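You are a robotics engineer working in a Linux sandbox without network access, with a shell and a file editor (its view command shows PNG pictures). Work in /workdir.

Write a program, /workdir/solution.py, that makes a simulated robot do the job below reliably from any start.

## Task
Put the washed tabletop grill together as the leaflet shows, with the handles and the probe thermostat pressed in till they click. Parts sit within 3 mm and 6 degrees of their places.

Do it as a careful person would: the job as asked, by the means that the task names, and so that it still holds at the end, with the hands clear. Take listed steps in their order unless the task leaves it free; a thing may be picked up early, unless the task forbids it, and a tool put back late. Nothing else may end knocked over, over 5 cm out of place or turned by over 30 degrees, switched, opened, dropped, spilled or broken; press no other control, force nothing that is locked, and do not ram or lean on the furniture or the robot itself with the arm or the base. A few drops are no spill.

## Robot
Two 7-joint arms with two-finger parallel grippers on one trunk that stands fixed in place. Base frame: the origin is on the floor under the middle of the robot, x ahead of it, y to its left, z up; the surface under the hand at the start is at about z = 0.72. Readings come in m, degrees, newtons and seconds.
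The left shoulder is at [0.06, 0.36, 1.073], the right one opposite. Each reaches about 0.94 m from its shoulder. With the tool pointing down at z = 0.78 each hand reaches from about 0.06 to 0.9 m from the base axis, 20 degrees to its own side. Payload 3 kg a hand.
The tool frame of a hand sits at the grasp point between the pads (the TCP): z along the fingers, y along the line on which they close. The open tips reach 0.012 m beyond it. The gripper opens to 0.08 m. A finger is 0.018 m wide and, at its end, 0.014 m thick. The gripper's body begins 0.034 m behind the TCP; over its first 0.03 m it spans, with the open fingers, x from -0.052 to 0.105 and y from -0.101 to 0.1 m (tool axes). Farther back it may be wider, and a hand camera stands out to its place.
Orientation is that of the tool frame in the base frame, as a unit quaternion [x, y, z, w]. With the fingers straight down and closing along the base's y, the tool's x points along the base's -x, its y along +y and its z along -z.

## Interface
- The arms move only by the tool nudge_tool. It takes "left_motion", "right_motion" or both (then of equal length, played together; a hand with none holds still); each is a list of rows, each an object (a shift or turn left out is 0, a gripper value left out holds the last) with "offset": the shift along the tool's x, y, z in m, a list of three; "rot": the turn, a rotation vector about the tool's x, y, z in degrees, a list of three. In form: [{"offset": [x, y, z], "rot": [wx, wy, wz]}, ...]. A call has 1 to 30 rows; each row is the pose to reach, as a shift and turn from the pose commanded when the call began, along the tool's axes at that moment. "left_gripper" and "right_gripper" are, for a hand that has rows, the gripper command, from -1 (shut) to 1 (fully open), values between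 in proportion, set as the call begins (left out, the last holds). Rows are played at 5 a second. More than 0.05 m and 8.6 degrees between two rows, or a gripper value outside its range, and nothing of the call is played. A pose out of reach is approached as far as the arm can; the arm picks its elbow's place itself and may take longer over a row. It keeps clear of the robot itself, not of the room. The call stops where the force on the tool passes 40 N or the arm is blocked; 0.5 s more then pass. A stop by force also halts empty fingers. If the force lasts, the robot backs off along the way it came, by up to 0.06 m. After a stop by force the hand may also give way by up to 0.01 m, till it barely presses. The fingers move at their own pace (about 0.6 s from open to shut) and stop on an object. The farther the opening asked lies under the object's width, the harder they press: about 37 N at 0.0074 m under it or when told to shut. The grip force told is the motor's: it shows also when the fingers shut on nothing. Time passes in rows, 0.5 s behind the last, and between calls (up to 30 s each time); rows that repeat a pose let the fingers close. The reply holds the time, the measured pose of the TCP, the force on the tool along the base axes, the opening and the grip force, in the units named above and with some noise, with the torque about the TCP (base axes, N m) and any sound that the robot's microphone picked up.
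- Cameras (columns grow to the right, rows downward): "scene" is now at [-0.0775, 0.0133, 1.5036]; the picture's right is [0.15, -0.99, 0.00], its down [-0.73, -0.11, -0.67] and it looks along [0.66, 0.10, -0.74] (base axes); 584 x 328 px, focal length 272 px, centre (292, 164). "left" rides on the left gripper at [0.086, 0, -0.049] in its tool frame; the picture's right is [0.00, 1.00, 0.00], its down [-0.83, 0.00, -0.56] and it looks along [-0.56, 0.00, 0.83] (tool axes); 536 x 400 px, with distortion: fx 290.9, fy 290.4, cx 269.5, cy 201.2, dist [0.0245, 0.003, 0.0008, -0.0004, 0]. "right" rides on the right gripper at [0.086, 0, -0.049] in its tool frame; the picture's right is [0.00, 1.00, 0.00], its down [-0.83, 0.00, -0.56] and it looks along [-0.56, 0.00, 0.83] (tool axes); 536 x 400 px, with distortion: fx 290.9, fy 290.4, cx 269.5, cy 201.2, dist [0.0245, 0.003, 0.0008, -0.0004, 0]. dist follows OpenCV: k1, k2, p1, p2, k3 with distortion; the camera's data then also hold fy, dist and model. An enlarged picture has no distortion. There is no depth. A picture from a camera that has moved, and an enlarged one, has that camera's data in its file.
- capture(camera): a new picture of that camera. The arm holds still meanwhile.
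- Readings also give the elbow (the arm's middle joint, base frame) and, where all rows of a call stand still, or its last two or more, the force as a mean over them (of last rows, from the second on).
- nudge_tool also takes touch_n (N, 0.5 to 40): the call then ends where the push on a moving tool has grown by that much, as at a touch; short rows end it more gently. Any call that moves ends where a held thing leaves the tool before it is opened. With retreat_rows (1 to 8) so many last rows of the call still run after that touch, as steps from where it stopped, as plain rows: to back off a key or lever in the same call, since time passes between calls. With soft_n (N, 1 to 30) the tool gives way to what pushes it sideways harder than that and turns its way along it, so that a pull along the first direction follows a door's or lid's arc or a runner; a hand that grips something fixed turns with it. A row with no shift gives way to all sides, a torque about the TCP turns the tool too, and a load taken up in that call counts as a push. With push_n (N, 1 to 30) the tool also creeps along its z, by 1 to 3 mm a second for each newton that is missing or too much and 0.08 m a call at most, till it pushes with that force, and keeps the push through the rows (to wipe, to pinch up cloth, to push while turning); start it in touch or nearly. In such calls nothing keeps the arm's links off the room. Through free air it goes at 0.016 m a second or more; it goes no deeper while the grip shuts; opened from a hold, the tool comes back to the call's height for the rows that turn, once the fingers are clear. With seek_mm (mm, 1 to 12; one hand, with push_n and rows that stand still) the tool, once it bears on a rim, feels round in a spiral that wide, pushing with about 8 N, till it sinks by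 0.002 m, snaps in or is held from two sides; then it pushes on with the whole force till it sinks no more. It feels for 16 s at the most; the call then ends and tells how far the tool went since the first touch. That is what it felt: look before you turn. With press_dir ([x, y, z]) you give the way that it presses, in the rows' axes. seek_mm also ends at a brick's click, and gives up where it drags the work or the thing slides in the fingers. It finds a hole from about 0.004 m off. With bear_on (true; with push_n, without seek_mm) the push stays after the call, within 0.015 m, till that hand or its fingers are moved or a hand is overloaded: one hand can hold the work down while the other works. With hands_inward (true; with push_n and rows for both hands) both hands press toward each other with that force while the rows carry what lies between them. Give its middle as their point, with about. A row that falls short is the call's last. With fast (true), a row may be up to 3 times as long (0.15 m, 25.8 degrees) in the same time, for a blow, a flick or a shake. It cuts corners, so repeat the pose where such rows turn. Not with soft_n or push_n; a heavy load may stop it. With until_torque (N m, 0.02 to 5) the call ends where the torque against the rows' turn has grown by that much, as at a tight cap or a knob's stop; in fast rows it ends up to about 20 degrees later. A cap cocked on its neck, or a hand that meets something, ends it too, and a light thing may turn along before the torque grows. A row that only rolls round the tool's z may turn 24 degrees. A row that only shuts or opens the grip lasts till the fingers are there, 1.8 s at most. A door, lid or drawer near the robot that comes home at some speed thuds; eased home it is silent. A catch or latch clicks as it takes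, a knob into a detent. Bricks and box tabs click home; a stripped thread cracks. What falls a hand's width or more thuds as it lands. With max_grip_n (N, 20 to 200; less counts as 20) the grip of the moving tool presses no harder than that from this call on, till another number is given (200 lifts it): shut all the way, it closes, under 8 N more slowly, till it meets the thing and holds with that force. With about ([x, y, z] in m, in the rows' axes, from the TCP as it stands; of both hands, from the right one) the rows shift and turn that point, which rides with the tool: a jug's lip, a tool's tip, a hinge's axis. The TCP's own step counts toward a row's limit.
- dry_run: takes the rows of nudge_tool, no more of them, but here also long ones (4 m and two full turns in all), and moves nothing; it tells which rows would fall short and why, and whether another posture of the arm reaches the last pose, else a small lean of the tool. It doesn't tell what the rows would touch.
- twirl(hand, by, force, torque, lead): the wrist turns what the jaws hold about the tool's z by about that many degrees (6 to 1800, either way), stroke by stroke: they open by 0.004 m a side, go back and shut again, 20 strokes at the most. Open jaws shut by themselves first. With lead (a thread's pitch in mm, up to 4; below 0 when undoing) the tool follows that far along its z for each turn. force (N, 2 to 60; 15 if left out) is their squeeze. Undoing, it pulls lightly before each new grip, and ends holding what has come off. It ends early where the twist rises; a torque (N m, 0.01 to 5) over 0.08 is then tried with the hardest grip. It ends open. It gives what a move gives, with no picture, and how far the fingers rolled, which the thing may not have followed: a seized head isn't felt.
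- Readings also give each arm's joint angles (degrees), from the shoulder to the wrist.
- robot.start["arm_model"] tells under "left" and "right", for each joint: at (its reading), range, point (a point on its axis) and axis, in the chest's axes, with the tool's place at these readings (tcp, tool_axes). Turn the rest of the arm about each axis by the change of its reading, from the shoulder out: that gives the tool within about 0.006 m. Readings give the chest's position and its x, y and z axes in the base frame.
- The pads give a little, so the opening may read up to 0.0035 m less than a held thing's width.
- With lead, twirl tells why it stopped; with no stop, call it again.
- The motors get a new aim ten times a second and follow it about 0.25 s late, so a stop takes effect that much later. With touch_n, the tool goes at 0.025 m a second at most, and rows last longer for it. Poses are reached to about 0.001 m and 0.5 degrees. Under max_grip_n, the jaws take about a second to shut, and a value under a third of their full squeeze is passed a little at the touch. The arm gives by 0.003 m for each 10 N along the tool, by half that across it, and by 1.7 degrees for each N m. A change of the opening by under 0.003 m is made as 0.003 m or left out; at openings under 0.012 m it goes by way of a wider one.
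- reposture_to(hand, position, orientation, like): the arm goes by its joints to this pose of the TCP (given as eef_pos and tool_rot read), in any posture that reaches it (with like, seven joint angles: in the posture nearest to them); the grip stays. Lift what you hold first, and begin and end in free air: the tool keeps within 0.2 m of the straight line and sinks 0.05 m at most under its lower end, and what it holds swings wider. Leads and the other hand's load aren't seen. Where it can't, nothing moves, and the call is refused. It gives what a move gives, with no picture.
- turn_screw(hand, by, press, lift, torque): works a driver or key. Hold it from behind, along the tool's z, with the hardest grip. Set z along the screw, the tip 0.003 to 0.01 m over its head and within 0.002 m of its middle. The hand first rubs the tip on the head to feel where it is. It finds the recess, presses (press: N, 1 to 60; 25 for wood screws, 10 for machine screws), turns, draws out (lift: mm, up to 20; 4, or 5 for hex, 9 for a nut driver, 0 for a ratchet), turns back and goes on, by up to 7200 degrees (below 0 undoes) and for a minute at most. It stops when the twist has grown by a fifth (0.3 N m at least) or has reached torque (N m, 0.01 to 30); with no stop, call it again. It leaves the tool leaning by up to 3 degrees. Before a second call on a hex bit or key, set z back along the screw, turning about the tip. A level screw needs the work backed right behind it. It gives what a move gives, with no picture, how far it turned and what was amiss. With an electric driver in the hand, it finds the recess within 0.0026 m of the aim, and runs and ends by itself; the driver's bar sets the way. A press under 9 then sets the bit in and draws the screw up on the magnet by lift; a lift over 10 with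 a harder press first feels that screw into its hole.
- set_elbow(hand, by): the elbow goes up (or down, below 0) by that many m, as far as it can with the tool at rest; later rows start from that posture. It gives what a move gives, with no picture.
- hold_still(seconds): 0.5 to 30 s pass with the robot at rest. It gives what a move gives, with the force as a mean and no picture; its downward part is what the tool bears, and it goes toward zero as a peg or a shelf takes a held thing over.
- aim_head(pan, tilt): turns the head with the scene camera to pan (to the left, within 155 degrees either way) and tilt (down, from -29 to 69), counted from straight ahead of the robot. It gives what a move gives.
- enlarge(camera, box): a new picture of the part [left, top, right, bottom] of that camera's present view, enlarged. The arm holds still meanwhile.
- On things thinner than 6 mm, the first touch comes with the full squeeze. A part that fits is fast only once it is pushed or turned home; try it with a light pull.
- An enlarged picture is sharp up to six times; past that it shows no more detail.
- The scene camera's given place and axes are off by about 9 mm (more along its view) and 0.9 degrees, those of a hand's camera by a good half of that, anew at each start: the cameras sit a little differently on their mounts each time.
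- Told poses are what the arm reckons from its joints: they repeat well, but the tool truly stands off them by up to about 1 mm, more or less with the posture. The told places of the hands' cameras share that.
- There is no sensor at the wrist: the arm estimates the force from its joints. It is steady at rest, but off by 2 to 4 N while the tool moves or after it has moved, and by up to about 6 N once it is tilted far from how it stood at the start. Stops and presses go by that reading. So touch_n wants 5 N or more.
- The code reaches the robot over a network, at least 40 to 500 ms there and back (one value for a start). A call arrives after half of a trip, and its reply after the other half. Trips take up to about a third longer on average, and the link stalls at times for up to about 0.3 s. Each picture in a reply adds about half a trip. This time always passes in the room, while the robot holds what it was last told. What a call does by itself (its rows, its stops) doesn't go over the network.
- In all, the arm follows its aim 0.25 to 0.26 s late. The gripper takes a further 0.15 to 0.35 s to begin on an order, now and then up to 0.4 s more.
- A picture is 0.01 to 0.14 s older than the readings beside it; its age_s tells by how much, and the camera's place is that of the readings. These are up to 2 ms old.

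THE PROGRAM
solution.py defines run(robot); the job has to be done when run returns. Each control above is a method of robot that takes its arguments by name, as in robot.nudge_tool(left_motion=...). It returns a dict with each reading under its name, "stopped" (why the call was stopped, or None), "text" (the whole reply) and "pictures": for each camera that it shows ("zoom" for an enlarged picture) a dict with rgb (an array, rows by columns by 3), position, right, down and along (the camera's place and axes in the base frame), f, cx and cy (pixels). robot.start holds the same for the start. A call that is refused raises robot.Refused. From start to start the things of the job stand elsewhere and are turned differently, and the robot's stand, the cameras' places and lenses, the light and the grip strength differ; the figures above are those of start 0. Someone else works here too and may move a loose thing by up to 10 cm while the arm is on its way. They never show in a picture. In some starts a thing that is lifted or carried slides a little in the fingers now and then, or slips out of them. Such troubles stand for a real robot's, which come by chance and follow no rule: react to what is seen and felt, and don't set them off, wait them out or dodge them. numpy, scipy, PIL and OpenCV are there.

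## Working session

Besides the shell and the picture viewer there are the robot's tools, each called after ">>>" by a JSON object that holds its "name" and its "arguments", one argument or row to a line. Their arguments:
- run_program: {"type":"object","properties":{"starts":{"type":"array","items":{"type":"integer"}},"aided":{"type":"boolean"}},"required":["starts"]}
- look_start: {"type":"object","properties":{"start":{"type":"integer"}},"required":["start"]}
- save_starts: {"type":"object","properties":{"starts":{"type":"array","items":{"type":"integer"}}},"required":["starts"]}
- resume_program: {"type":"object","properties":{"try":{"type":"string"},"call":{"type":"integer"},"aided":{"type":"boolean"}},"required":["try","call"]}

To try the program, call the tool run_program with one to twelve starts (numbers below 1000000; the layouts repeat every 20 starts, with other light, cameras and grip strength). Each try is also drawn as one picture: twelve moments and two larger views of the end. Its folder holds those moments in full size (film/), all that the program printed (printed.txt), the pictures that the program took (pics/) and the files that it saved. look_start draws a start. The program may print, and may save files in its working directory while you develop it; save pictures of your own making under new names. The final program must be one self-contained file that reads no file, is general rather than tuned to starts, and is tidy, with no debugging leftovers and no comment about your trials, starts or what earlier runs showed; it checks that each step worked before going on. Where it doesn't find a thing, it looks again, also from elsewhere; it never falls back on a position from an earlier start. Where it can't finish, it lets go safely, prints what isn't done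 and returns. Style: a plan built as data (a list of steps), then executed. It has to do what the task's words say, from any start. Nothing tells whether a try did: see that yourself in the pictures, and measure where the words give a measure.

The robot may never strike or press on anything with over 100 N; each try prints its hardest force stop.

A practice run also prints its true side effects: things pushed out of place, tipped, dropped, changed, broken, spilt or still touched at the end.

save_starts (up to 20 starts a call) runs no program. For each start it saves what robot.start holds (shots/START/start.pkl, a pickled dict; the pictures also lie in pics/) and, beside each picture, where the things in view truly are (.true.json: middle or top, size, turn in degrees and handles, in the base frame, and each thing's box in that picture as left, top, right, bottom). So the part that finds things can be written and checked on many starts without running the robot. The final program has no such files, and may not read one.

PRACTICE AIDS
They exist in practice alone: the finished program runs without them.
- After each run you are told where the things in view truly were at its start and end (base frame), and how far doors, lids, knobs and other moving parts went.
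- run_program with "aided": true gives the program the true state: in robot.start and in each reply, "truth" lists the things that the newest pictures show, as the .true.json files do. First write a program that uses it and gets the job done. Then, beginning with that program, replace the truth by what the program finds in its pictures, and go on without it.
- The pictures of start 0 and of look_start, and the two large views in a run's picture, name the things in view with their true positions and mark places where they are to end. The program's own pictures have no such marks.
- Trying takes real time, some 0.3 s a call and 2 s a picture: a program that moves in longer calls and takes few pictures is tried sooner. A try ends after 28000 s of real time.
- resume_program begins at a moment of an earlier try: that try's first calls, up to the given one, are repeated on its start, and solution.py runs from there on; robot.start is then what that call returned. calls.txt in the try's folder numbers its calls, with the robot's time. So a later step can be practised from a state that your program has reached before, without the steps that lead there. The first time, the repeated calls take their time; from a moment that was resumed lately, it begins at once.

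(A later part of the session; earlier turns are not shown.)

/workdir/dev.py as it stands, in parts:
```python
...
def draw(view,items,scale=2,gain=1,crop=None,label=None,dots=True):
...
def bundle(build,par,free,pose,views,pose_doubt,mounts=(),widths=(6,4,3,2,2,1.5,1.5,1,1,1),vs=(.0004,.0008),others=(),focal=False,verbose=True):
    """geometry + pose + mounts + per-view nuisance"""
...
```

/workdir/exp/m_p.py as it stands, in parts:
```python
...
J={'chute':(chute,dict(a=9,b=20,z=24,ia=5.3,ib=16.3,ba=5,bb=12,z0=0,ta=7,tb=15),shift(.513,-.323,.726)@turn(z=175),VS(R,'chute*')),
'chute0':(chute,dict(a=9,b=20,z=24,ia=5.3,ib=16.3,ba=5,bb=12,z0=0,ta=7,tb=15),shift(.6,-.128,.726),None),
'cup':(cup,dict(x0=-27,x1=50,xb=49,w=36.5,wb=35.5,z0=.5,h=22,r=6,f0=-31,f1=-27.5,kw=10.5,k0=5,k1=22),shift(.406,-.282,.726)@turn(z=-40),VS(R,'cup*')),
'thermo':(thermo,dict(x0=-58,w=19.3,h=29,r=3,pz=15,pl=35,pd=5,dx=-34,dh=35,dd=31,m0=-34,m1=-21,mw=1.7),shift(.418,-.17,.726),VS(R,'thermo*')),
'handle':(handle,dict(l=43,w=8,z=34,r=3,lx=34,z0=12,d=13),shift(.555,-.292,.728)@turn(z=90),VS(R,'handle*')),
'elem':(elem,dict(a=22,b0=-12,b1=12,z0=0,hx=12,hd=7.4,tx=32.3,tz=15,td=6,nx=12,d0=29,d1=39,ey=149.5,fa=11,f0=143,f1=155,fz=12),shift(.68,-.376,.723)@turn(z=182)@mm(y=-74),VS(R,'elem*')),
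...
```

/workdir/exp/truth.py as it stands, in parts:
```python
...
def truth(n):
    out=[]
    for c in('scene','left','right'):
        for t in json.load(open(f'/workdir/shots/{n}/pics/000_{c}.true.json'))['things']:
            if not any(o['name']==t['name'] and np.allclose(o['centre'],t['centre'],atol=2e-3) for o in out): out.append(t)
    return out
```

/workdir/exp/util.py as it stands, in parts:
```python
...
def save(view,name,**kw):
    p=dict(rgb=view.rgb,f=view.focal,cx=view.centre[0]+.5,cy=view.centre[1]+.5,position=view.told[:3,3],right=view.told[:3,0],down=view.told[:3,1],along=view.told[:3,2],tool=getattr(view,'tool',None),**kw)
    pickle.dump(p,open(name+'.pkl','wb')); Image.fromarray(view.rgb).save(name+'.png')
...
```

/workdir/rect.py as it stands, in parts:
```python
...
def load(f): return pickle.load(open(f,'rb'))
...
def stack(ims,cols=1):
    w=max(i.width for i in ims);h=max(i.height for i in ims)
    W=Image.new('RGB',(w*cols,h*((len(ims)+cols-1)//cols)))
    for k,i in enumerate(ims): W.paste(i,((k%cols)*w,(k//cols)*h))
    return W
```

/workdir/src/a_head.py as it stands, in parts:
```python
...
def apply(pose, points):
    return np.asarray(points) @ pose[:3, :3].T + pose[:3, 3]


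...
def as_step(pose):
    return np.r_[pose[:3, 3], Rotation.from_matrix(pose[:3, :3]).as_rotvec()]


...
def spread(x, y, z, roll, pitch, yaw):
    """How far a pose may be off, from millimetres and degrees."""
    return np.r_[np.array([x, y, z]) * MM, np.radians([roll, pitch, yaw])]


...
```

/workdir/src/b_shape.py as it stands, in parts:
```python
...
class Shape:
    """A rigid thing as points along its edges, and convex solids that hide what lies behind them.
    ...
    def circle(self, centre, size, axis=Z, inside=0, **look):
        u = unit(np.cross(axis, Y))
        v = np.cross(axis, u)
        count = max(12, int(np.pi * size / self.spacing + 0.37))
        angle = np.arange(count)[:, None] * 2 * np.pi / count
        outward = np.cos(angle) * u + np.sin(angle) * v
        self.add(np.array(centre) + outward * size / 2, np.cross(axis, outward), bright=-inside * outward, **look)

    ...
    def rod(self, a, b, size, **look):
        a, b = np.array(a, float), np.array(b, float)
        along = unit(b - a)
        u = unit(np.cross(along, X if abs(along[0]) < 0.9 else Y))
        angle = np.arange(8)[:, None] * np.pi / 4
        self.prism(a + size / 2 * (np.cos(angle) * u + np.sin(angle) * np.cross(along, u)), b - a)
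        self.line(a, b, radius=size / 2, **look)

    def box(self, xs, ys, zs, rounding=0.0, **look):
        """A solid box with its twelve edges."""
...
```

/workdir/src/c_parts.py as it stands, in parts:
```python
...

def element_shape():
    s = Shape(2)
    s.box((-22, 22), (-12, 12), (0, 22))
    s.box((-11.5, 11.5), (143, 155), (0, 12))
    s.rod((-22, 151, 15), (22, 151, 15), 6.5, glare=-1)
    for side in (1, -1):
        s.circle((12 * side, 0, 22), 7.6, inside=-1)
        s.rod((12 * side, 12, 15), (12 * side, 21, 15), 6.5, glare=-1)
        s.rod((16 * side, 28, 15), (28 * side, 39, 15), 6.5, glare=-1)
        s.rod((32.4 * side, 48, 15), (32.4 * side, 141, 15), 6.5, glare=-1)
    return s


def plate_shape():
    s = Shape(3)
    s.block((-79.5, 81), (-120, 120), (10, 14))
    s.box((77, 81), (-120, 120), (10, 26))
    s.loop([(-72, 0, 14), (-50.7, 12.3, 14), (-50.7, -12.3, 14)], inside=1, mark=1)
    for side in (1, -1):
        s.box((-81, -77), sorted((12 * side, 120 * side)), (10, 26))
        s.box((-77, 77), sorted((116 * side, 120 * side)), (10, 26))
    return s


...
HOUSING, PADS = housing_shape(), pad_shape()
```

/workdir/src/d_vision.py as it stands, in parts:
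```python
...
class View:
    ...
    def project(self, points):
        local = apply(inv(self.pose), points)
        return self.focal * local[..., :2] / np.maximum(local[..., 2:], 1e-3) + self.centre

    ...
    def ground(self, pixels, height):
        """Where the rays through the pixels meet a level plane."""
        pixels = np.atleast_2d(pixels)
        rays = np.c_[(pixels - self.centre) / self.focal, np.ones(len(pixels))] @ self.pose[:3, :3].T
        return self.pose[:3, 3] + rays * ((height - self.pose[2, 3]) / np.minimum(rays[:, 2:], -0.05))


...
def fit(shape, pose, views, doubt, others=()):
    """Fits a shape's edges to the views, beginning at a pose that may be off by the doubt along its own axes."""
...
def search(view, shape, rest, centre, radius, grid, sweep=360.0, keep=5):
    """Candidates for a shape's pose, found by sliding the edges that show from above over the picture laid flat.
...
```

```bash
cd /workdir; cat exp/util.py exp/base1.py exp/e6.py exp/find1.py exp/cal.py exp/cal2.py exp/truth.py dev.py
```

```text
def log(*a): print(*a,file=open("log.txt","a"))
import pickle
from PIL import Image
def save(view,name,**kw):
    p=dict(rgb=view.rgb,f=view.focal,cx=view.centre[0]+.5,cy=view.centre[1]+.5,position=view.told[:3,3],right=view.told[:3,0],down=view.told[:3,1],along=view.told[:3,2],tool=getattr(view,'tool',None),**kw)
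    pickle.dump(p,open(name+'.pkl','wb')); Image.fromarray(view.rgb).save(name+'.png')
np.set_printoptions(precision=2,suppress=True,linewidth=160)
def travel(a,g,h=.92,**kw):
    st=a.go(*a.route(g,h),**kw)
    e=(a.pose[:3,3]-g[:3,3])*1000
    log(a.name,'t',a.reply['time'],'err',e,'%.2f'%apart(a.pose,g)[1],'q',a.angles,'F',a.force,st or '')
    q=a.angles; a.raise_elbow()
    if (q!=a.angles).any(): log(" elbow ->",a.angles,'err',(a.pose[:3,3]-g[:3,3])*1000,a.reply['time'])
def ball(c,r): return np.array(c)+r*np.array([[1,0,0],[-1,0,0],[0,1,0],[0,-1,0],[0,0,.3],[0,0,-.3]])
def view(a,name,tgt,az,el,d,r,roll=0,h=.88):
    g=a.viewpoint(tgt,az,el,d,roll); s=a.strain(g)
    if s>4: print('skip',name,az,el,s); return
    travel(a,g,h); save(a.picture(ball(tgt,r) if r else None,most=5),f'{name}_{a.name[0]}_{az}_{el}')
HOUSING=housing_shape()
def find_housing(robot):
    view=View(robot.capture(camera='scene')['pictures']['scene'])
    r,g,b=np.moveaxis(view.smooth,2,0)
    mask=cv2.morphologyEx(((r>1.9*g)&(r>1.9*b)&(r>40)).astype('u1'),cv2.MORPH_CLOSE,np.ones((3,3)))
    n,_,st,ce=cv2.connectedComponentsWithStats(mask); fs=[]
    for i in np.argsort(-st[1:,4])[:3]+1:
        c=view.ground(ce[i],.76)[0]
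        for p in search(view,HOUSING,shift(c[0],c[1],.72),(60,63),.06,np.arange(-20,21,2),keep=2,grid=3):
            fs.append(fit(HOUSING,p,[view],spread(6,6,4,.5,.5,2)))
    log('scene',[round(f.score,2) for f in fs]); return max(fs,key=lambda f:f.score).pose
def calib(a,H,first=True):
    views=[];S=[]; c=apply(H,[0,0,.05])
    for az,el in((0,15),(50,30),(-60,34),(-120,34),(-180,25)):
        g=a.viewpoint(c,az*a.side,el,.3)
        if a.strain(g)>4: log('skip',az); continue
        travel(a,g,.9); v=a.picture(ball(c,.17)); v.blockers=[(finger_shape(80),v.tool)]
        fs=[fit(HOUSING,p,[v],spread(4,4,6,.8,.8,.8)) for p in search(v,HOUSING,H,(60,63),.03,np.arange(-3,3.1,1),keep=3,grid=1.5)]
        views.append(v); S.append(max(fs,key=lambda f:f.score).pose)
    H0=shift(H[0,3],H[1,3],.72)@turn(z=heading(H))
    H,k,ok=calibrate(HOUSING,H0,spread(20,20,10,.3,.3,5),views,S); a.focal_scale=k
    log('H',H[:3,3]*1000,np.degrees(as_step(H)[3:]),'mount',as_step(a.mount)[:3]*1000,np.degrees(as_step(a.mount)[3:]),k,ok)
    pickle.dump((a.mount,k),open(f'cal_{a.name[0]}.p','wb'))
    return H
def grasp(p,yaw,tilt=0,roll=0): return mm(*p)@turn(z=yaw)@DOWN@turn(y=tilt)@turn(x=roll)
def shot(a,pts=None,name=None):
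    v=a.picture(pts); v.blockers=[(finger_shape(a.opening),v.tool)]
    if name:
        v.focal/=a.focal_scale; save(v,name); v.focal*=a.focal_scale
    return v
def rel(A,B): s=as_step(inv(A)@B); return np.r_[s[:3]*1000,np.degrees(s[3:])]
def torque(a): return np.array(a.reply[a.name+'_wrist_torque'])
def run(robot):
    L,R=Arm(robot,'left'),Arm(robot,'right')
    travel(R,shift(.42,-.45,1.02)@DOWN); travel(L,shift(.42,.48,1.02)@DOWN)
    view=View(robot.capture(camera='scene')['pictures']['scene']); save(view,'scene')
    H=find_housing(robot)
    def station(a,name,x,y,az,el,d,r=None):
        c=apply(H,[x,y,.01]); g=a.viewpoint(c,az,el,d); s=a.strain(g)
        if s>6: print('skip',name,s); return
        travel(a,g,.95); shot(a,ball(c,r) if r else None,name+'_'+a.name[0])
    for a in(R,L):
        views=[];S=[]
        for az,el in((0,15),(50,30),(-60,34),(-120,34),(-180,25)):
            c=apply(H,[0,0,.05]); g=a.viewpoint(c,az*a.side,el,.3)
            if a.strain(g)>4: print('skip',az); continue
            travel(a,g,.9); v=shot(a,ball(c,.17),f'hous_{a.name[0]}_{az}')
            fs=[fit(HOUSING,p,[v],spread(4,4,6,.8,.8,.8)) for p in search(v,HOUSING,H,(60,63),.05,np.arange(-3,3.1,1),keep=3,grid=1.5)]
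            views.append(v); S.append(max(fs,key=lambda f:f.score).pose); H=shift(*S[-1][:2,3],.72)@turn(z=heading(S[-1]))
        H,k,ok=calibrate(HOUSING,H,spread(20,20,10,.3,.3,5),views,S); a.focal_scale=k
        print('H',H[:3,3]*1000,np.degrees(as_step(H)[3:]),'mount',as_step(a.mount)[:3]*1000,np.degrees(as_step(a.mount)[3:]),k,ok)
        pickle.dump((a.mount,k),open(f'cal_{a.name[0]}.p','wb')); pickle.dump(H,open('H.p','wb'))
        if a is R:
            station(a,'a1',.0,-.22,0,20,.34); station(a,'a2',0,-.48,0,20,.34)
            station(a,'b1',.0,-.22,90,20,.34); station(a,'b2',0,-.48,-70,20,.34)
            travel(R,shift(.42,-.45,1.02)@DOWN)
        else:
            station(a,'a3',0,.38,0,20,.36); station(a,'b3',0,.38,-80,20,.36); station(a,'a4',.16,0,0,30,.26,.19); station(a,'b4',.16,0,-50,30,.26,.19)
from exp.cal2 import *
LY=mm(z=9)@turn(y=90)@mm(z=-13)
K={ # truth name, shape, level, grid, yaw period, rest, centre
'ins':('insulator',insulator_shape(),(25,27),1.0,1,np.eye(4),(0,0,13)),
'lying':('insulator',insulator_shape(),(8,19),1.0,180,LY,(0,0,13)),
'chute':('grease chute',chute_shape(),(25,27),1.0,180,np.eye(4),(0,0,13)),
'handle':('carrying handle',handle_shape(),(40,47),1.5,180,np.eye(4),(0,0,23)),
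'elem':('heating element',element_shape(),(14,23),1.5,360,np.eye(4),(0,73.5,11)),
'cup':('grease cup',cup_shape(),(18,27),2,360,np.eye(4),(0,0,13)),
'thermo':('probe thermostat',thermostat_shape(),(22,36),1.5,360,np.eye(4),(-12.5,0,17)),
'warm':('bun warmer',warmer_shape(),(10,21),2,180,np.eye(4),(0,0,10)),
'refl':('heat reflector',reflector_shape(),(10,12),2,360,np.eye(4),(0,0,9)),
'plate':('cooking plate',plate_shape(),(25,27),2.5,360,np.eye(4),(0,0,13))}
def SV(n,names):
    out=[]
    for nm in names:
        v=V(f'009_start{n}',nm); v.tool=v.p['tool']; v.blockers=[(finger_shape(80),v.tool)]; out.append(v)
    return out
def one(n,k):
    name,S,level,grid,period,rest,c=K[k]; H=pickle.load(open(f'runs/009_start{n}/H.p','rb'))
    views=SV(n,('a3_l','b3_l') if k in('refl','plate') else ('a1_r','b1_r','a2_r'))
    T=[t for t in truth(n%20) if t['name']==name]; t0=time.time(); fs=[]
    R0=rest@mm(-c[0],-c[1],0) if k!='lying' else rest
    rad=np.linalg.norm(apply(R0,S.edges[:,:3])[:,:2],axis=1).max()
    yaws=np.arange(0,period,np.degrees(1.6*grid*MM/rad))
    for v in views[::2]:
        g=v.ground(v.centre,.726)[0]
        for p in search(v,S,R0,g,.25,grid,period,keep=8 if k in('ins','lying','chute') else 5):
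            f=fit(S,p,views,spread(2,2,3,1.5,1.5,2) if k!='lying' else spread(3,2,3,5,1,.1),[(HOUSING,H)])
            if not any(np.linalg.norm(apply(f.pose,np.array(c)*MM)-apply(o.pose,np.array(c)*MM))<.004 and (period<2 or apart(f.pose,o.pose)[1]<20) and o.score>=f.score for o in fs): fs.append(f)
    fs.sort(key=lambda f:-f.score); s=''
    for f in fs[:7 if k in('ins',) else 5]:
        p=apply(f.pose,np.array(c)*MM); d=[np.linalg.norm(p-t['centre'])*1000 for t in T]; 
        if k=='thermo' and not T: d=[np.linalg.norm(p-apply(H,[-.108,-.235,.023]))*100]
        ok=min(d)<5; 
        if ok and T and period>1 and k!='lying':
            dy=(heading(f.pose)-T[np.argmin(d)]['yaw']-90+period/2)%period-period/2; ok=abs(dy)<5
        s+=' %s%.2f/%.1f%s'%('+' if ok else '-',f.score,f.marked,'(%.1f)'%min(d) if ok else '')
    return '%d %s %s %.0fs'%(n,k,s,time.time()-t0)
if __name__=='__main__':
    from multiprocessing import Pool
    cv2.setNumThreads(1)
    for r in Pool(2).starmap(one,[(n,k) for k in sys.argv[2:] for n in eval(sys.argv[1])]): print(r)
from dev import *
import time
def cal(run,h,pos,pat='hous_%s_*.pkl'):
    M=np.eye(4); names=sorted(glob.glob(f'runs/{run}/'+pat%h)); views=[View(load(f),M) for f in names]; f0=views[0].focal
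    H=housing_shape(); pose=shift(*pos,.72); S=[]; t=time.time()
    for v in views:
        c=search(v,H,pose,(60,63),.03,np.arange(-3,3.1,1),keep=3,grid=1.5)
        fs=[fit(H,p,[v],spread(4,4,6,.8,.8,.8)) for p in c]; print([round(f.score,2) for f in fs])
        S.append(max(fs,key=lambda f:f.score).pose)
    told=[v.told for v in views]
    pose,k,ok=calibrate(H,pose,spread(20,20,10,.3,.3,5),views,S)
    print('pose',pose[:3,3]*1000,np.degrees(as_step(pose)[3:]),'mount',as_step(M)[:3]*1000,np.degrees(as_step(M)[3:]),k,ok,time.time()-t)
    print([ (v.told[:3,3]-t[:3,3])*1000 for v,t in zip(views,told)])
    pickle.dump((M,k),open(f'runs/{run}/cal_{h}.p','wb'))
def V(run,name,h=None):
    h=h or name.split('_')[1]; M,k=pickle.load(open(f'runs/{run}/cal_{h}.p','rb'))
    p=load(f'runs/{run}/{name}.pkl'); v=View(p,M); v.focal*=k; v.name=name; v.p=p; return v
def VS(run,pat,h=None): return [V(run,f.split('/')[-1][:-4],h) for f in sorted(glob.glob(f'runs/{run}/{pat}.pkl'))]
def rv(v,pose,xr,yr,res,plane='xy',**kw):
    ax={'x':0,'y':1,'z':2}
    p=dict(rgb=v.rgb,f=v.focal,cx=v.centre[0]+.5,cy=v.centre[1]+.5,position=v.pose[:3,3],right=v.pose[:3,0],down=v.pose[:3,1],along=v.pose[:3,2])
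    return rect(p,pose[:3,3],pose[:3,ax[plane[0]]],pose[:3,ax[plane[1]]],xr,yr,res,**kw)
if __name__=='__main__':
    cal('006_start5','l',(.515,.065)); cal('006_start5','r',(.515,.065)); cal('005_start0','l',(.615,.265),'hous%.0s_*.pkl')
from exp.cal import *
from exp.truth import truth
def VV(run,name,M):
    p=load(f'runs/{run}/{name}.pkl'); v=View(p,M); v.tool=p['tool']; v.name=name; v.blockers=[(finger_shape(80),v.tool)]; return v
if __name__=='__main__':
  for n in range(20,30):
    run=f'009_start{n}'; T=[t for t in truth(n%20) if t['name']=='grill housing'][0]['centre']; H=shift(T[0]+.01,T[1]-.01,.72); doubt=spread(20,20,3,.1,.1,5)
    for h in 'lr':
        t=time.time(); M=np.eye(4); pv=VV(run,'a3_l' if h=='l' else 'a1_r',M); pv.blockers=[]; sp=sight_pads(pv); M0=M.copy()
        views=[VV(run,f.split('/')[-1][:-4],M) for f in sorted(glob.glob(f'runs/{run}/hous_{h}_*.pkl'))][:4]; S=[];sc=[]
        for v in views:
            fs=[fit(HOUSING,p,[v],spread(3,3,3,.6,.6,.6)) for p in search(v,HOUSING,H,(60,63),.04,np.arange(-3,3.1,1),keep=3,grid=1.5)]
            f=max(fs,key=lambda f:f.score); S.append(f.pose); sc.append(f.score)
        told=[v.told for v in views]
        H,k,ok=calibrate(pv,HOUSING,H,doubt,views,S); doubt=spread(1,1,1,.1,.1,.15)
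        print(n,h,'%.2f'%sp,np.array(sc),'H',(H[:3,3]-[T[0],T[1],.72])*1000,np.degrees(as_step(H)[3:]),'%.4f %.2f'%(k,ok),'str %.1f'%max(np.linalg.norm(v.told[:3,3]-t[:3,3])*1000 for v,t in zip(views,told)),'%.0fs'%(time.time()-t))
        pickle.dump((M,k),open(f'runs/{run}/cal_{h}.p','wb'))
        if h=='l': pickle.dump(H,open(f'runs/{run}/H.p','wb'))
import json,glob,numpy as np
def truth(n):
    out=[]
    for c in('scene','left','right'):
        for t in json.load(open(f'/workdir/shots/{n}/pics/000_{c}.true.json'))['things']:
            if not any(o['name']==t['name'] and np.allclose(o['centre'],t['centre'],atol=2e-3) for o in out): out.append(t)
    return out
import glob,pickle,sys
import numpy as np, cv2
from PIL import Image, ImageDraw
for _f in sorted(glob.glob('/workdir/src/[a-y]_*.py')): exec(compile(open(_f).read(),_f,'exec'))
from rect import load,rect,stack
np.set_printoptions(precision=2,suppress=True,linewidth=160)
def draw(view,items,scale=2,gain=1,crop=None,label=None,dots=True):
    im=view.rgb if gain==1 else (255*(view.rgb/255.)**(1/gain)).astype('u1')
    im=cv2.resize(im,None,fx=scale,fy=scale,interpolation=cv2.INTER_CUBIC)
    for shape,pose in items:
        e=Edges(view,shape,pose,3,[(s,p) for s,p in items if s is not shape])
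        if not e.count: continue
        o,c=e.nearest(1.2)
        for p,oo,cc in zip(e.pixels,o,c):
            q=(p+.5)*scale-.5
            cv2.circle(im,(int(q[0]*16),int(q[1]*16)),14,(0,255,0) if cc>.3 and abs(oo)<1 else (255,0,255),-1,cv2.LINE_AA,4)
    im=Image.fromarray(im)
    if crop: im=im.crop([c*scale for c in crop])
    if label: ImageDraw.Draw(im).text((3,3),label,fill=(0,255,255))
    return im
def bundle(build,par,free,pose,views,pose_doubt,mounts=(),widths=(6,4,3,2,2,1.5,1.5,1,1,1),vs=(.0004,.0008),others=(),focal=False,verbose=True):
    """geometry + pose + mounts + per-view nuisance"""
    par=dict(par); start=pose.copy(); told0=[v.told.copy() for v in views]; p0=dict(par)
    nm=len(mounts); nf=len(free); n=6+nf+7*nm+6*len(views)
    for w in widths:
        sh=build(**par); pert=[build(**{**par,k:par[k]+1e-3}) for k in free]
        A=np.zeros((n,n)); b=np.zeros(n); stats=[]
        def prior(i,val,sig):
            idx=np.arange(i,i+len(val)); A[idx,idx]+=1/np.array(sig)**2; b[idx]-=np.array(val)/np.array(sig)**2
        prior(0,as_step(inv(start)@pose),pose_doubt)
        if nf: prior(6,[par[k]-p0[k] for k in free],[4.]*nf)
        for m in range(nm): prior(6+nf+7*m,np.r_[as_step(mounts[m]),0],[.006]*3+[.015]*3+[.01 if focal else 1e-7])
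        for i,v in enumerate(views):
            o=6+nf+7*nm+6*i; prior(o,as_step(inv(told0[i])@v.told),[vs[0]]*3+[vs[1]]*3)
            e=Edges(v,sh,pose,2*w+.5,others)
            if not e.count: continue
            off,wt=e.weigh(w); J=np.zeros((e.count,n)); J[:,:6]=e.by_pose; J[:,o:o+6]=e.by_camera
            eye=apply(inv(pose),v.pose[:3,3]); P=sh.outline(eye)[0]
            for k,s2 in enumerate(pert):
                P2=s2.outline(eye)[0]
                if len(P2)==len(P): J[:,6+k]=np.sum((P2-P)[e.index]*e.by_pose[:,:3],1)/1e-3
            for m in range(nm):
                if v.mount is mounts[m]:
                    J[:,6+nf+7*m:12+nf+7*m]=e.by_camera; J[:,12+nf+7*m]=np.sum((e.pixels-v.centre)*e.normals,1)
            A+=J.T@(J*wt[:,None])/.25; b+=J.T@(wt*off)/.25
            stats.append((e.count,np.mean(wt>.3),np.sqrt(np.sum(wt*off**2)/max(wt.sum(),1e-9))))
        d=np.linalg.solve(A,b); pose=pose@as_pose(d[:6])
        for k,name in enumerate(free): par[name]+=d[6+k]
        for m in range(nm):
            mounts[m][:]=mounts[m]@as_pose(d[6+nf+7*m:12+nf+7*m])
            for v in views:
                if v.mount is mounts[m]: v.focal*=1+d[12+nf+7*m]
        for i,v in enumerate(views): v.told=v.told@as_pose(d[6+nf+7*nm+6*i:][:6])
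    sd=np.sqrt(np.diag(np.linalg.inv(A)))
    if verbose:
        print('pose',pose[:3,3]*1000,np.degrees(as_step(pose)[3:]))
        print(', '.join('%s=%.2f%s'%(k,par[k],'' if sd[6+i]<.15 else '(%.1f)'%sd[6+i]) for i,k in enumerate(free)))
        for m in mounts: print('mount',as_step(m)[:3]*1000,np.degrees(as_step(m)[3:]))
        print('views',' '.join('%d/%.2f/%.2f'%s for s in stats))
        if verbose>1:
            for v,t in zip(views,told0): print('  nuis',(v.told[:3,3]-t[:3,3])*1000,np.degrees(as_step(v.told@inv(t))[3:]))
    return par,pose
```

View /workdir/start0/pics/000_scene.png

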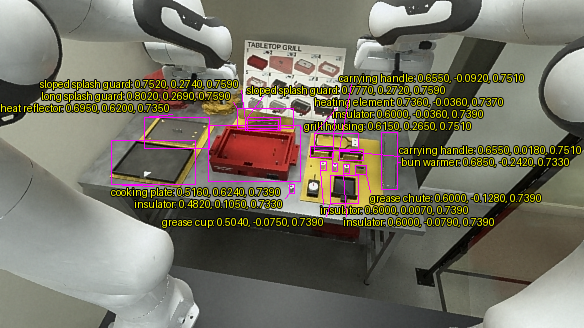

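```bash
cd /workdir; cat exp/m_p.py | head -80; cat exp/t.py | head -40; ls runs/006_start5 | grep pkl | tr '\n' ' '; ./py - <<'E'
from exp.truth import truth
import numpy as np
for n in range(20):
    T=truth(n); h=[t for t in T if t['name']=='grill housing'][0]['centre']
    print(n,h[:2],' '.join('%s(%d,%d,%d)'%(t['name'][-5:],*(np.array(t['centre'])-[h[0],h[1],.72])*1000) for t in T if t['name'] in('insulator','grease chute')))
E
```

```text
from exp.cal import *
from types import SimpleNamespace as NS
R='006_start5'
def chute(**k):
    p=NS(**k); s=Shape(1.5)
    s.box((-p.a,p.a),(-p.b,p.b),(p.z,26)); s.rectangle((-p.ia,p.ia),(-p.ib,p.ib),26)
    s.block((-p.ba,p.ba),(-p.bb,p.bb),(0,p.z))
    s.rectangle((-p.ba,p.ba),(-p.bb,p.bb),p.z0)
    for i in(1,-1):
        for j in(1,-1): s.line((i*p.ba,j*p.bb,p.z0),(i*p.ta,j*p.tb,p.z))
    return s
def cup(**k):
    p=NS(**k); s=Shape(2)
    s.block((-27,p.x1-1.8),(-p.w+1.8,p.w-1.8),(p.z0+.6,p.h-.5))
    for sg in(1,-1):
        s.line((p.x0+7,sg*(p.w-.5),p.h-.5),(p.x1-7,sg*(p.w-.5),p.h-.5),radius=.5,faces=(sg*Y,Z),glare=-1)
        s.line((p.x0+7,sg*(p.wb-2),p.z0+2),(p.x1-7,sg*(p.wb-2),p.z0+2),radius=2,faces=(sg*Y,-Z),glare=-1)
        s.line((p.x1-p.r,sg*(p.w-p.r),3),(p.x1-p.r,sg*(p.w-p.r),p.h-1),radius=p.r,faces=(sg*Y,X),glare=-1)
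    s.line((p.x1-.5,-p.w+7,p.h-.5),(p.x1-.5,p.w-7,p.h-.5),radius=.5,faces=(X,Z),glare=-1)
    s.line((p.xb-2,-p.w+7,p.z0+2),(p.xb-2,p.w-7,p.z0+2),radius=2,faces=(X,-Z),glare=-1)
    s.box((p.f0,p.f1),(-44,44),(0,26),rounding=1,glare=-1)
    s.box((-51.5,p.f0+2),(-p.kw,p.kw),(p.k0,p.k1),rounding=3,glare=-1)
    return s
def thermo(**k):
    p=NS(**k); s=Shape(2)
    s.box((p.x0,0),(-p.w,p.w),(0,p.h),rounding=p.r,glare=-1)
    s.rod((0,0,p.pz),(p.pl-2,0,p.pz),p.pd)
    s.rod((p.dx,0,p.h),(p.dx,0,p.dh-1),p.dd); s.circle((p.dx,0,p.dh-.5),p.dd-.5,inside=1)
    s.rectangle((p.m0,p.m1),(-p.mw,p.mw),p.dh,inside=-1)
    s.line((p.pl,-.6,p.pz),(p.pl,.6,p.pz))
    return s
def handle(**k):
    p=NS(**k); s=Shape(2)
    s.box((-p.l,p.l),(-p.w,p.w),(p.z,46),rounding=p.r,glare=-1)
    for i in(1,-1): s.rod((i*p.lx,0,p.z0),(i*p.lx,0,p.z),p.d,glare=-1); s.circle((i*p.lx,0,p.z0),p.d,inside=-1)
    return s
def elem(**k):
    p=NS(**k); s=Shape(2)
    s.box((-p.a,p.a),(p.b0,p.b1),(p.z0,22))
    for i in(1,-1):
        s.circle((i*p.hx,0,22),p.hd,inside=-1)
        s.rod((i*p.tx,47,p.tz),(i*p.tx,137,p.tz),p.td,glare=-1)
        s.rod((i*p.nx,12,p.tz),(i*p.nx,22,p.tz),p.td,glare=-1)
        s.rod((i*17,p.d0,p.tz),(i*27,p.d1,p.tz),p.td,glare=-1)
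    s.rod((-20,p.ey,p.tz),(20,p.ey,p.tz),p.td,glare=-1)
    s.box((-p.fa,p.fa),(p.f0,p.f1),(0,p.fz))
    return s
def refl(**k):
    p=NS(**k); s=Shape(3)
    for i in(1,-1):
        s.block(sorted((i*p.a,i*(p.a-p.t))),(-p.b,p.b),(0,p.h)); s.block((-p.a,p.a),sorted((i*p.b,i*(p.b-p.t))),(0,p.h))
        s.circle((12*i,-74,p.fl),p.cd)
        for j in(1,-1): s.circle((55*i,95*j,p.fl),p.hd)
    s.block((-p.a,p.a),(-p.b,p.b),(0,p.fl))
    s.rectangle((-p.a,p.a),(-p.b,p.b),p.h); s.rectangle((-p.a+p.t,p.a-p.t),(-p.b+p.t,p.b-p.t),p.h);s.rectangle((-p.a,p.a),(-p.b,p.b),0)
    s.box((-p.ta,p.ta),(-p.tb,p.tb),(p.fl,p.th))
    return s
def plate(**k):
    p=NS(**k); s=Shape(3)
    s.block((p.x0+1.5,p.x1),(-p.b,p.b),(p.z0,p.fl))
    for i in(1,-1):
        s.box((p.x0,p.x0+p.t),sorted((i*p.n,i*p.b)),(p.z1,26))
        s.box((p.x0+p.t,p.x1-p.t),sorted((i*p.b,i*(p.b-p.t))),(p.z0,26))
    s.box((p.x1-p.t,p.x1),(-p.b,p.b),(p.z0,26))
    s.loop([(p.a0,0,p.az),(p.a1,p.aw,p.az),(p.a1,-p.aw,p.az)],inside=1)
    return s
def warm(**k):
    p=NS(**k); s=Shape(3)
    s.block((-p.a,p.a),(-p.b,p.b),(p.z0,p.z1))
    for i in(1,-1):
        s.box(sorted((i*p.a,i*(p.a-p.t))),(-p.b,p.b),(p.z0,20))
        s.box((-p.fa,p.fa),sorted((i*p.fb,i*(p.fb-p.t))),(0,p.z1))
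    return s
def guard(**k):
    p=NS(**k); s=Shape(2); t=p.t
    s.prism([(-70,-t,0),(70,-t,0),(70,-t,p.h),(p.k,-t,p.h),(-70,-t,p.l)],(0,2*t,0))
    for y in(t,-t):
        s.line((70,y,16),(70,y,p.h)); s.line((p.t2,y,p.h),(p.t1,y,p.h)); s.line((p.t0,y,p.h),(p.k,y,p.h)); s.line((p.k,y,p.h),(-70,y,p.l)); s.line((-70,y,p.l),(-70,y,16))
    s.box((p.t2,p.t3),(-t,t),(p.h,70)); s.box((p.t0,p.t1),(-t,t),(p.h,70))
    return s
from exp.find1 import *
from exp.m_p import *
b,par,pose,views=J['elem']; par.update(tz=10.5,tx=32,td=6.5,ey=153,d0=27.5,d1=34.5,fa=12,f0=147,f1=156,fz=8)
f=fit(b(**par),pose,views,spread(2,2,2,3,3,1)); print(f.score)
par,pose=bundle(b,par,list(par),f.pose,views,spread(1,1,1,.5,.5,.3),widths=(6,5,4,3,3,2,2,1.5,1.5,1,1,1),vs=(.0003,.0005))
stack([draw(v,[(b(**par),pose)],scale=1,gain=1.3,label=v.name) for v in views[-3:-1]],2).save('tmp/m.png')
chute_r_0_8.pkl chute_r_180_45.pkl chute_r_90_50.pkl cup_r_0_8.pkl cup_r_180_45.pkl cup_r_90_50.pkl elem_r_-70_50.pkl elem_r_0_45.pkl elem_r_0_8.pkl elem_r_180_45.pkl elem_r_90_50.pkl handle_r_0_8.pkl handle_r_180_45.pkl handle_r_90_50.pkl hous_l_-120_34.pkl hous_l_-180_25.pkl hous_l_-50_30.pkl hous_l_0_15.pkl hous_l_60_34.pkl hous_r_-50_30.pkl hous_r_0_15.pkl hous_r_10_48.pkl hous_r_120_34.pkl hous_r_180_25.pkl hous_r_60_34.pkl leaf_l_-60_34.pkl leaf_l_-90_34.pkl leaf_l_0_45.pkl plate_l_-180_45.pkl plate_l_-70_40.pkl plate_l_0_8.pkl rack_l_-60_30.pkl rack_l_0_15.pkl rack_l_0_45.pkl rack_l_50_30.pkl refl_l_-180_45.pkl refl_l_-70_40.pkl refl_l_0_40.pkl refl_l_0_8.pkl refl_l_90_45.pkl slot_r_0_30.pkl slot_r_90_15.pkl thermo_r_0_8.pkl thermo_r_180_45.pkl warm_r_0_8.pkl warm_r_180_45.pkl warm_r_90_50.pkl 0 [0.615, 0.265] lator(-133,-160,13) lator(-15,-258,19) lator(-15,-301,19) lator(-15,-344,19) chute(-15,-393,19)
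1 [0.615, 0.165] lator(19,-208,19) lator(-1,-259,19) lator(13,-316,19) lator(6,-344,19) chute(10,-393,19)
2 [0.665, 0.265] lator(-15,-215,19) lator(-15,-258,19) lator(-71,-177,8) lator(-15,-344,19) chute(-15,-393,19)
3 [0.615, 0.115] lator(79,-306,19) lator(-61,-337,19) lator(-1,-219,19) lator(-15,-344,19) chute(-15,-393,19)
4 [0.565, 0.115] lator(-19,-226,19) lator(78,-181,8) lator(-14,-312,19) lator(-12,-355,19) chute(-9,-403,19)
5 [0.515, 0.065] lator(-32,-202,19) lator(-3,-259,19) lator(-15,-301,19) lator(-15,-344,19) chute(-2,-388,19)
6 [0.565, 0.215] lator(-14,-215,19) lator(-14,-258,19) lator(-88,-172,8) lator(-14,-344,19) chute(-14,-393,19)
7 [0.565, 0.165] lator(4,-203,19) lator(-26,-345,19) lator(-14,-301,19) lator(-31,-206,19) chute(-132,-159,13)
8 [0.565, 0.265] lator(-60,-176,8) lator(-29,-253,19) lator(-14,-301,19) lator(-14,-344,19) chute(-14,-393,19)
9 [0.565, 0.215] lator(-14,-215,19) lator(-14,-258,19) lator(-33,-307,19) lator(-14,-344,19) chute(-14,-393,19)
10 [0.665, 0.165] lator(-15,-215,19) lator(-15,-258,19) lator(0,-301,19) lator(-15,-344,19) chute(-15,-393,19)
11 [0.665, 0.115] lator(31,-228,19) lator(80,-189,13) lator(14,-310,19) lator(15,-353,19) chute(15,-401,19)
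12 [0.615, 0.115] lator(-23,-238,19) lator(-42,-185,8) lator(-134,-160,13) lator(10,-276,19) chute(10,-403,19)
13 [0.515, 0.215] lator(-57,-421,19) lator(0,-229,19) lator(-100,-411,19) lator(90,-412,19) chute(12,-438,19)
14 [0.665, 0.115] lator(-74,-186,13) lator(-15,-258,19) lator(-56,-423,19) lator(58,-428,19) chute(-125,-422,19)
15 [0.665, 0.265] lator(-38,-214,19) lator(-29,-302,19) lator(5,-304,19) lator(-8,-344,19) chute(-5,-393,19)
16 [0.665, 0.165] lator(4,-190,13) lator(-28,-273,19) lator(-17,-308,19) lator(-18,-351,19) chute(-18,-400,19)
17 [0.515, 0.215] lator(-17,-243,19) lator(-98,-190,13) lator(-9,-314,19) lator(-9,-357,19) chute(-9,-406,19)
18 [0.565, 0.065] lator(-14,-258,19) lator(-14,-301,19) lator(-7,-242,19) chute(-14,-393,19)
19 [0.665, 0.065] lator(-4,-216,19) lator(-1,-259,19) lator(-61,-427,19) lator(6,-345,19) chute(11,-393,19)
```

```bash
cd /workdir; sed -n 80,130p exp/m_p.py; cat > exp/t.py <<'E'
from exp.find1 import *
from exp.m_p import *
def elem(**k):
    p=NS(**k); s=Shape(2)
    s.box((-p.a,p.a),(-12,12),(p.z0,22))
    for i,tx,d0,d1 in((1,p.tx,p.d0,p.d1),(-1,p.ux,p.e0,p.e1)):
        s.circle((i*12,0,22),7.4,inside=-1)
        s.rod((i*tx,47,p.tz),(i*tx,137,p.tz),p.td,glare=-1)
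        s.rod((i*12,12,p.tz),(i*12,20,p.tz),p.td,glare=-1)
        s.rod((i*17,d0,p.tz),(i*26,d1,p.tz),p.td,glare=-1)
    s.rod((-20,p.ey,p.tz),(20,p.ey,p.tz),p.td,glare=-1)
    s.box((-p.fa,p.fa),(p.f0,p.f1),(0,p.fz))
    return s
b,par,pose,views=J['elem']
par=dict(a=22,z0=0,tx=32,ux=32,d0=27.1,d1=33,e0=27.1,e1=33,tz=12.3,td=6.6,ey=152.6,fa=12.3,f0=146.7,f1=154.8,fz=8.3)
for tx,ux in((34,30.5),(30.5,34)):
  par.update(tx=tx,ux=ux)
  f=fit(elem(**par),pose,views,spread(2,2,2,3,3,1)); print(f.score)
  p2,pose2=bundle(elem,par,list(par),f.pose,views,spread(1,1,1,.5,.5,.3),widths=(6,5,4,3,3,2,2,1.5,1.5,1,1,1),vs=(.0003,.0005))
  stack([draw(v,[(elem(**p2),pose2)],scale=1,gain=1.3,label=v.name) for v in views[1:3]],2).save('tmp/m%d.png'%tx)
E
./py exp/t.py
```

```text
    return s
def ins(**k):
    p=NS(**k); s=Shape(1.5); s.rod((0,0,0),(0,0,26),p.d); s.circle((0,0,26),p.d,inside=1); s.circle((0,0,26),p.b,inside=-1); s.circle((0,0,p.z0),p.d); return s
J={'chute':(chute,dict(a=9,b=20,z=24,ia=5.3,ib=16.3,ba=5,bb=12,z0=0,ta=7,tb=15),shift(.513,-.323,.726)@turn(z=175),VS(R,'chute*')),
'chute0':(chute,dict(a=9,b=20,z=24,ia=5.3,ib=16.3,ba=5,bb=12,z0=0,ta=7,tb=15),shift(.6,-.128,.726),None),
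'cup':(cup,dict(x0=-27,x1=50,xb=49,w=36.5,wb=35.5,z0=.5,h=22,r=6,f0=-31,f1=-27.5,kw=10.5,k0=5,k1=22),shift(.406,-.282,.726)@turn(z=-40),VS(R,'cup*')),
'thermo':(thermo,dict(x0=-58,w=19.3,h=29,r=3,pz=15,pl=35,pd=5,dx=-34,dh=35,dd=31,m0=-34,m1=-21,mw=1.7),shift(.418,-.17,.726),VS(R,'thermo*')),
'handle':(handle,dict(l=43,w=8,z=34,r=3,lx=34,z0=12,d=13),shift(.555,-.292,.728)@turn(z=90),VS(R,'handle*')),
'elem':(elem,dict(a=22,b0=-12,b1=12,z0=0,hx=12,hd=7.4,tx=32.3,tz=15,td=6,nx=12,d0=29,d1=39,ey=149.5,fa=11,f0=143,f1=155,fz=12),shift(.68,-.376,.723)@turn(z=182)@mm(y=-74),VS(R,'elem*')),
'refl':(refl,dict(a=70,b=110,t=2,h=8,fl=1.5,cd=9.4,hd=11,ta=2,tb=20,th=19),shift(.649,.468,.726)@turn(z=4),VS(R,'refl*')),
'plate':(plate,dict(x0=-81,x1=81,b=120,z0=10,z1=12,fl=14,t=4,n=12,a0=-72,a1=-52,aw=11,az=14),shift(.435,.406,.726)@turn(z=4),VS(R,'plate*')),
'warm':(warm,dict(a=23,b=139,z0=9,z1=10.5,t=1.5,fa=23,fb=139),shift(.47,-.439,.723)@turn(z=108),VS(R,'warm*')),
'guard':(guard,dict(t=1,h=62,k=-16,l=30,t0=0,t1=12,t2=63,t3=70),shift(.648,.066,.724)@turn(z=-89),VS(R,'rack*')),
}
import os
G=float(os.environ.get('G',1))
if __name__=='__main__':
  ims=[]
  for n in sys.argv[1:]:
    b,par,pose,views=J[n]; print('==',n)
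    for v in views: v.smooth=cv2.GaussianBlur((255*(v.rgb/255.)**G).astype('f4'),(0,0),.7)
    f=fit(b(**par),pose,views,spread(1.5,1.5,1.5,3 if n in('elem','warm','guard') else .3,3 if n in('elem','warm') else .3,1)); print(f.score)
    par,pose=bundle(b,par,list(par),f.pose,views,spread(1,1,1,.3,.3,.3),widths=(6,5,4,3,3,2,2,1.5,1.5,1,1,1),vs=(.0003,.0005))
    ims+=[draw(v,[(b(**par),pose)],scale=1,gain=1.6,label=v.name) for v in views[-3:]]
  stack(ims,3).save('tmp/m.png')
0.636164968506525
pose [ 678.24 -302.79  727.4 ] [   0.05    3.35 -178.07]
a=21.89, z0=0.53, tx=34.11, ux=31.87, d0=27.19, d1=32.86, e0=27.22, e1=32.91, tz=12.16, td=6.57, ey=153.06, fa=11.73, f0=147.13, f1=155.27, fz=8.20
views 447/0.65/0.20 447/0.70/0.18 447/0.73/0.19 446/0.70/0.18 393/0.63/0.22
0.7804803803637831
pose [ 678.25 -302.61  727.17] [  -0.01    3.35 -178.12]
a=21.94, z0=0.50, tx=30.32, ux=34.10, d0=27.25, d1=32.94, e0=27.22, e1=32.91, tz=12.12, td=6.60, ey=153.40, fa=11.66, f0=147.47, f1=155.63, fz=8.16
views 447/0.74/0.19 446/0.71/0.17 448/0.77/0.19 446/0.79/0.20 393/0.76/0.18
```

```bash
cd /workdir; python3 - <<'E'
import re
s=open('src/c_parts.py').read()
a=s.index('def element_shape'); b=s.index('def plate_shape')
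s=s[:a]+'''def element_shape():
    s = Shape(2)
    s.box((-22, 22), (-12, 12), (0, 22))
    s.box((-11.7, 11.7), (147.5, 155.6), (0, 8.2))
    s.rod((-20, 153.4, 12.1), (20, 153.4, 12.1), 6.6, glare=-1)
    for side, x in ((1, 30.3), (-1, -34.1)):
        s.circle((12 * side, 0, 22), 7.4, inside=-1)
        s.rod((12 * side, 12, 12.1), (12 * side, 20, 12.1), 6.6, glare=-1)
        s.rod((17 * side, 27.2, 12.1), (26 * side, 32.9, 12.1), 6.6, glare=-1)
        s.rod((x, 47, 12.1), (x, 137, 12.1), 6.6, glare=-1)
    return s


'''+s[b:]
open('src/c_parts.py','w').write(s)
E
OMP_NUM_THREADS=1 ./py exp/find1.py "range(20,30)" elem handle
```

```text
20 elem  +0.82/0.0(1.9) +0.82/0.0(1.9) -0.64/0.0 -0.48/0.0 -0.45/0.0 2s
21 elem  +0.88/0.0(1.3) +0.88/0.0(1.3) -0.55/0.0 -0.51/0.0 -0.46/0.0 2s
22 elem  +0.81/0.0(1.1) -0.55/0.0 -0.52/0.0 -0.45/0.0 -0.36/0.0 2s
23 elem  +0.82/0.0(0.6) -0.50/0.0 -0.48/0.0 -0.41/0.0 -0.31/0.0 2s
24 elem  +0.86/0.0(1.7) -0.61/0.0 -0.50/0.0 -0.37/0.0 -0.23/0.0 2s
25 elem  -0.90/0.0 +0.75/0.0(1.5) -0.45/0.0 -0.42/0.0 -0.41/0.0 3s
26 elem  +0.85/0.0(1.8) +0.85/0.0(1.8) -0.58/0.0 -0.51/0.0 -0.47/0.0 3s
27 elem  +0.88/0.0(1.7) +0.88/0.0(1.7) -0.54/0.0 -0.52/0.0 -0.51/0.0 3s
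28 elem  +0.74/0.0(2.1) -0.35/0.0 -0.34/0.0 -0.34/0.0 -0.34/0.0 2s
29 elem  +0.85/0.0(2.1) +0.85/0.0(2.1) -0.61/0.0 -0.45/0.0 -0.40/0.0 2s
20 handle  -0.95/0.0 -0.95/0.0 -0.72/0.0 -0.71/0.0 -0.70/0.0 1s
21 handle  -0.94/0.0 -0.93/0.0 -0.93/0.0 -0.82/0.0 -0.69/0.0 1s
22 handle  -0.99/0.0 +0.85/0.0(2.6) +0.84/0.0(2.5) -0.71/0.0 -0.68/0.0 1s
23 handle  -0.79/0.0 -0.72/0.0 -0.71/0.0 -0.71/0.0 -0.68/0.0 1s
24 handle  -0.87/0.0 -0.86/0.0 -0.73/0.0 -0.69/0.0 -0.66/0.0 1s
25 handle  -0.90/0.0 -0.89/0.0 -0.86/0.0 -0.72/0.0 -0.69/0.0 1s
26 handle  +0.91/0.0(0.8) +0.89/0.0(1.0) -0.87/0.0 -0.87/0.0 -0.85/0.0 1s
27 handle  -0.91/0.0 -0.90/0.0 -0.90/0.0 -0.90/0.0 -0.89/0.0 1s
28 handle  -0.93/0.0 -0.72/0.0 -0.68/0.0 -0.66/0.0 -0.48/0.0 1s
29 handle  +0.91/0.0(0.9) +0.90/0.0(0.8) -0.70/0.0 -0.68/0.0 -0.63/0.0 1s
```

```bash
cd /workdir; cat > exp/t.py <<'E'
from exp.find1 import *
ims=[]
for n in(20,27):
    name,S,level,grid,period,rest,c=K['handle']; H=pickle.load(open(f'runs/009_start{n}/H.p','rb'))
    views=SV(n,('a1_r','b1_r','a2_r')); fs=[]
    for v in views[::2]:
        g=v.ground(v.centre,.726)[0]
        for p in search(v,S,rest,g,.25,grid,period): fs.append(fit(S,p,views,spread(2,2,3,1.5,1.5,2),[(HOUSING,H)]))
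    fs.sort(key=lambda f:-f.score)
    for f in fs[:4]: print(n,'%.2f'%f.score,f.count,(apply(f.pose,[0,0,.023]))*1000,np.degrees(as_step(f.pose)[3:]))
    print([(t['centre'],t['yaw']) for t in truth(n%20) if t['name']==name])
    v=views[1]; px=v.project(fs[0].pose[:3,3]); ims.append(draw(v,[(S,f.pose) for f in fs[:1]],scale=2,gain=1.4,crop=(px[0]-130,px[1]-110,px[0]+130,px[1]+90)))
stack(ims,2).save('tmp/m.png')
E
./py exp/t.py
```

```text
20 0.95 78 [699.43 195.23 747.85] [ 1.01  1.45 89.53]
20 0.95 42 [716.03 188.91 748.5 ] [ 0.25 -0.7  85.01]
20 0.72 123 [ 517.72 -392.91  748.37] [  0.39  -0.51 -82.09]
20 0.71 72 [721.28 262.76 752.3 ] [ 1.97  0.34 84.93]
[([0.655, 0.018, 0.751], 0.0), ([0.655, -0.092, 0.751], 0.0)]
27 0.91 86 [649.24 120.34 747.89] [ -1.32   1.33 -89.59]
27 0.90 86 [649.27 108.38 747.86] [ -1.39   1.27 -89.62]
27 0.90 81 [649.28  94.79 747.93] [ -1.21   1.46 -89.68]
27 0.90 86 [649.31 129.25 747.59] [ -1.25   1.44 -89.5 ]
[([0.605, -0.082, 0.751], 0.0), ([0.605, -0.192, 0.751], 0.0)]
```

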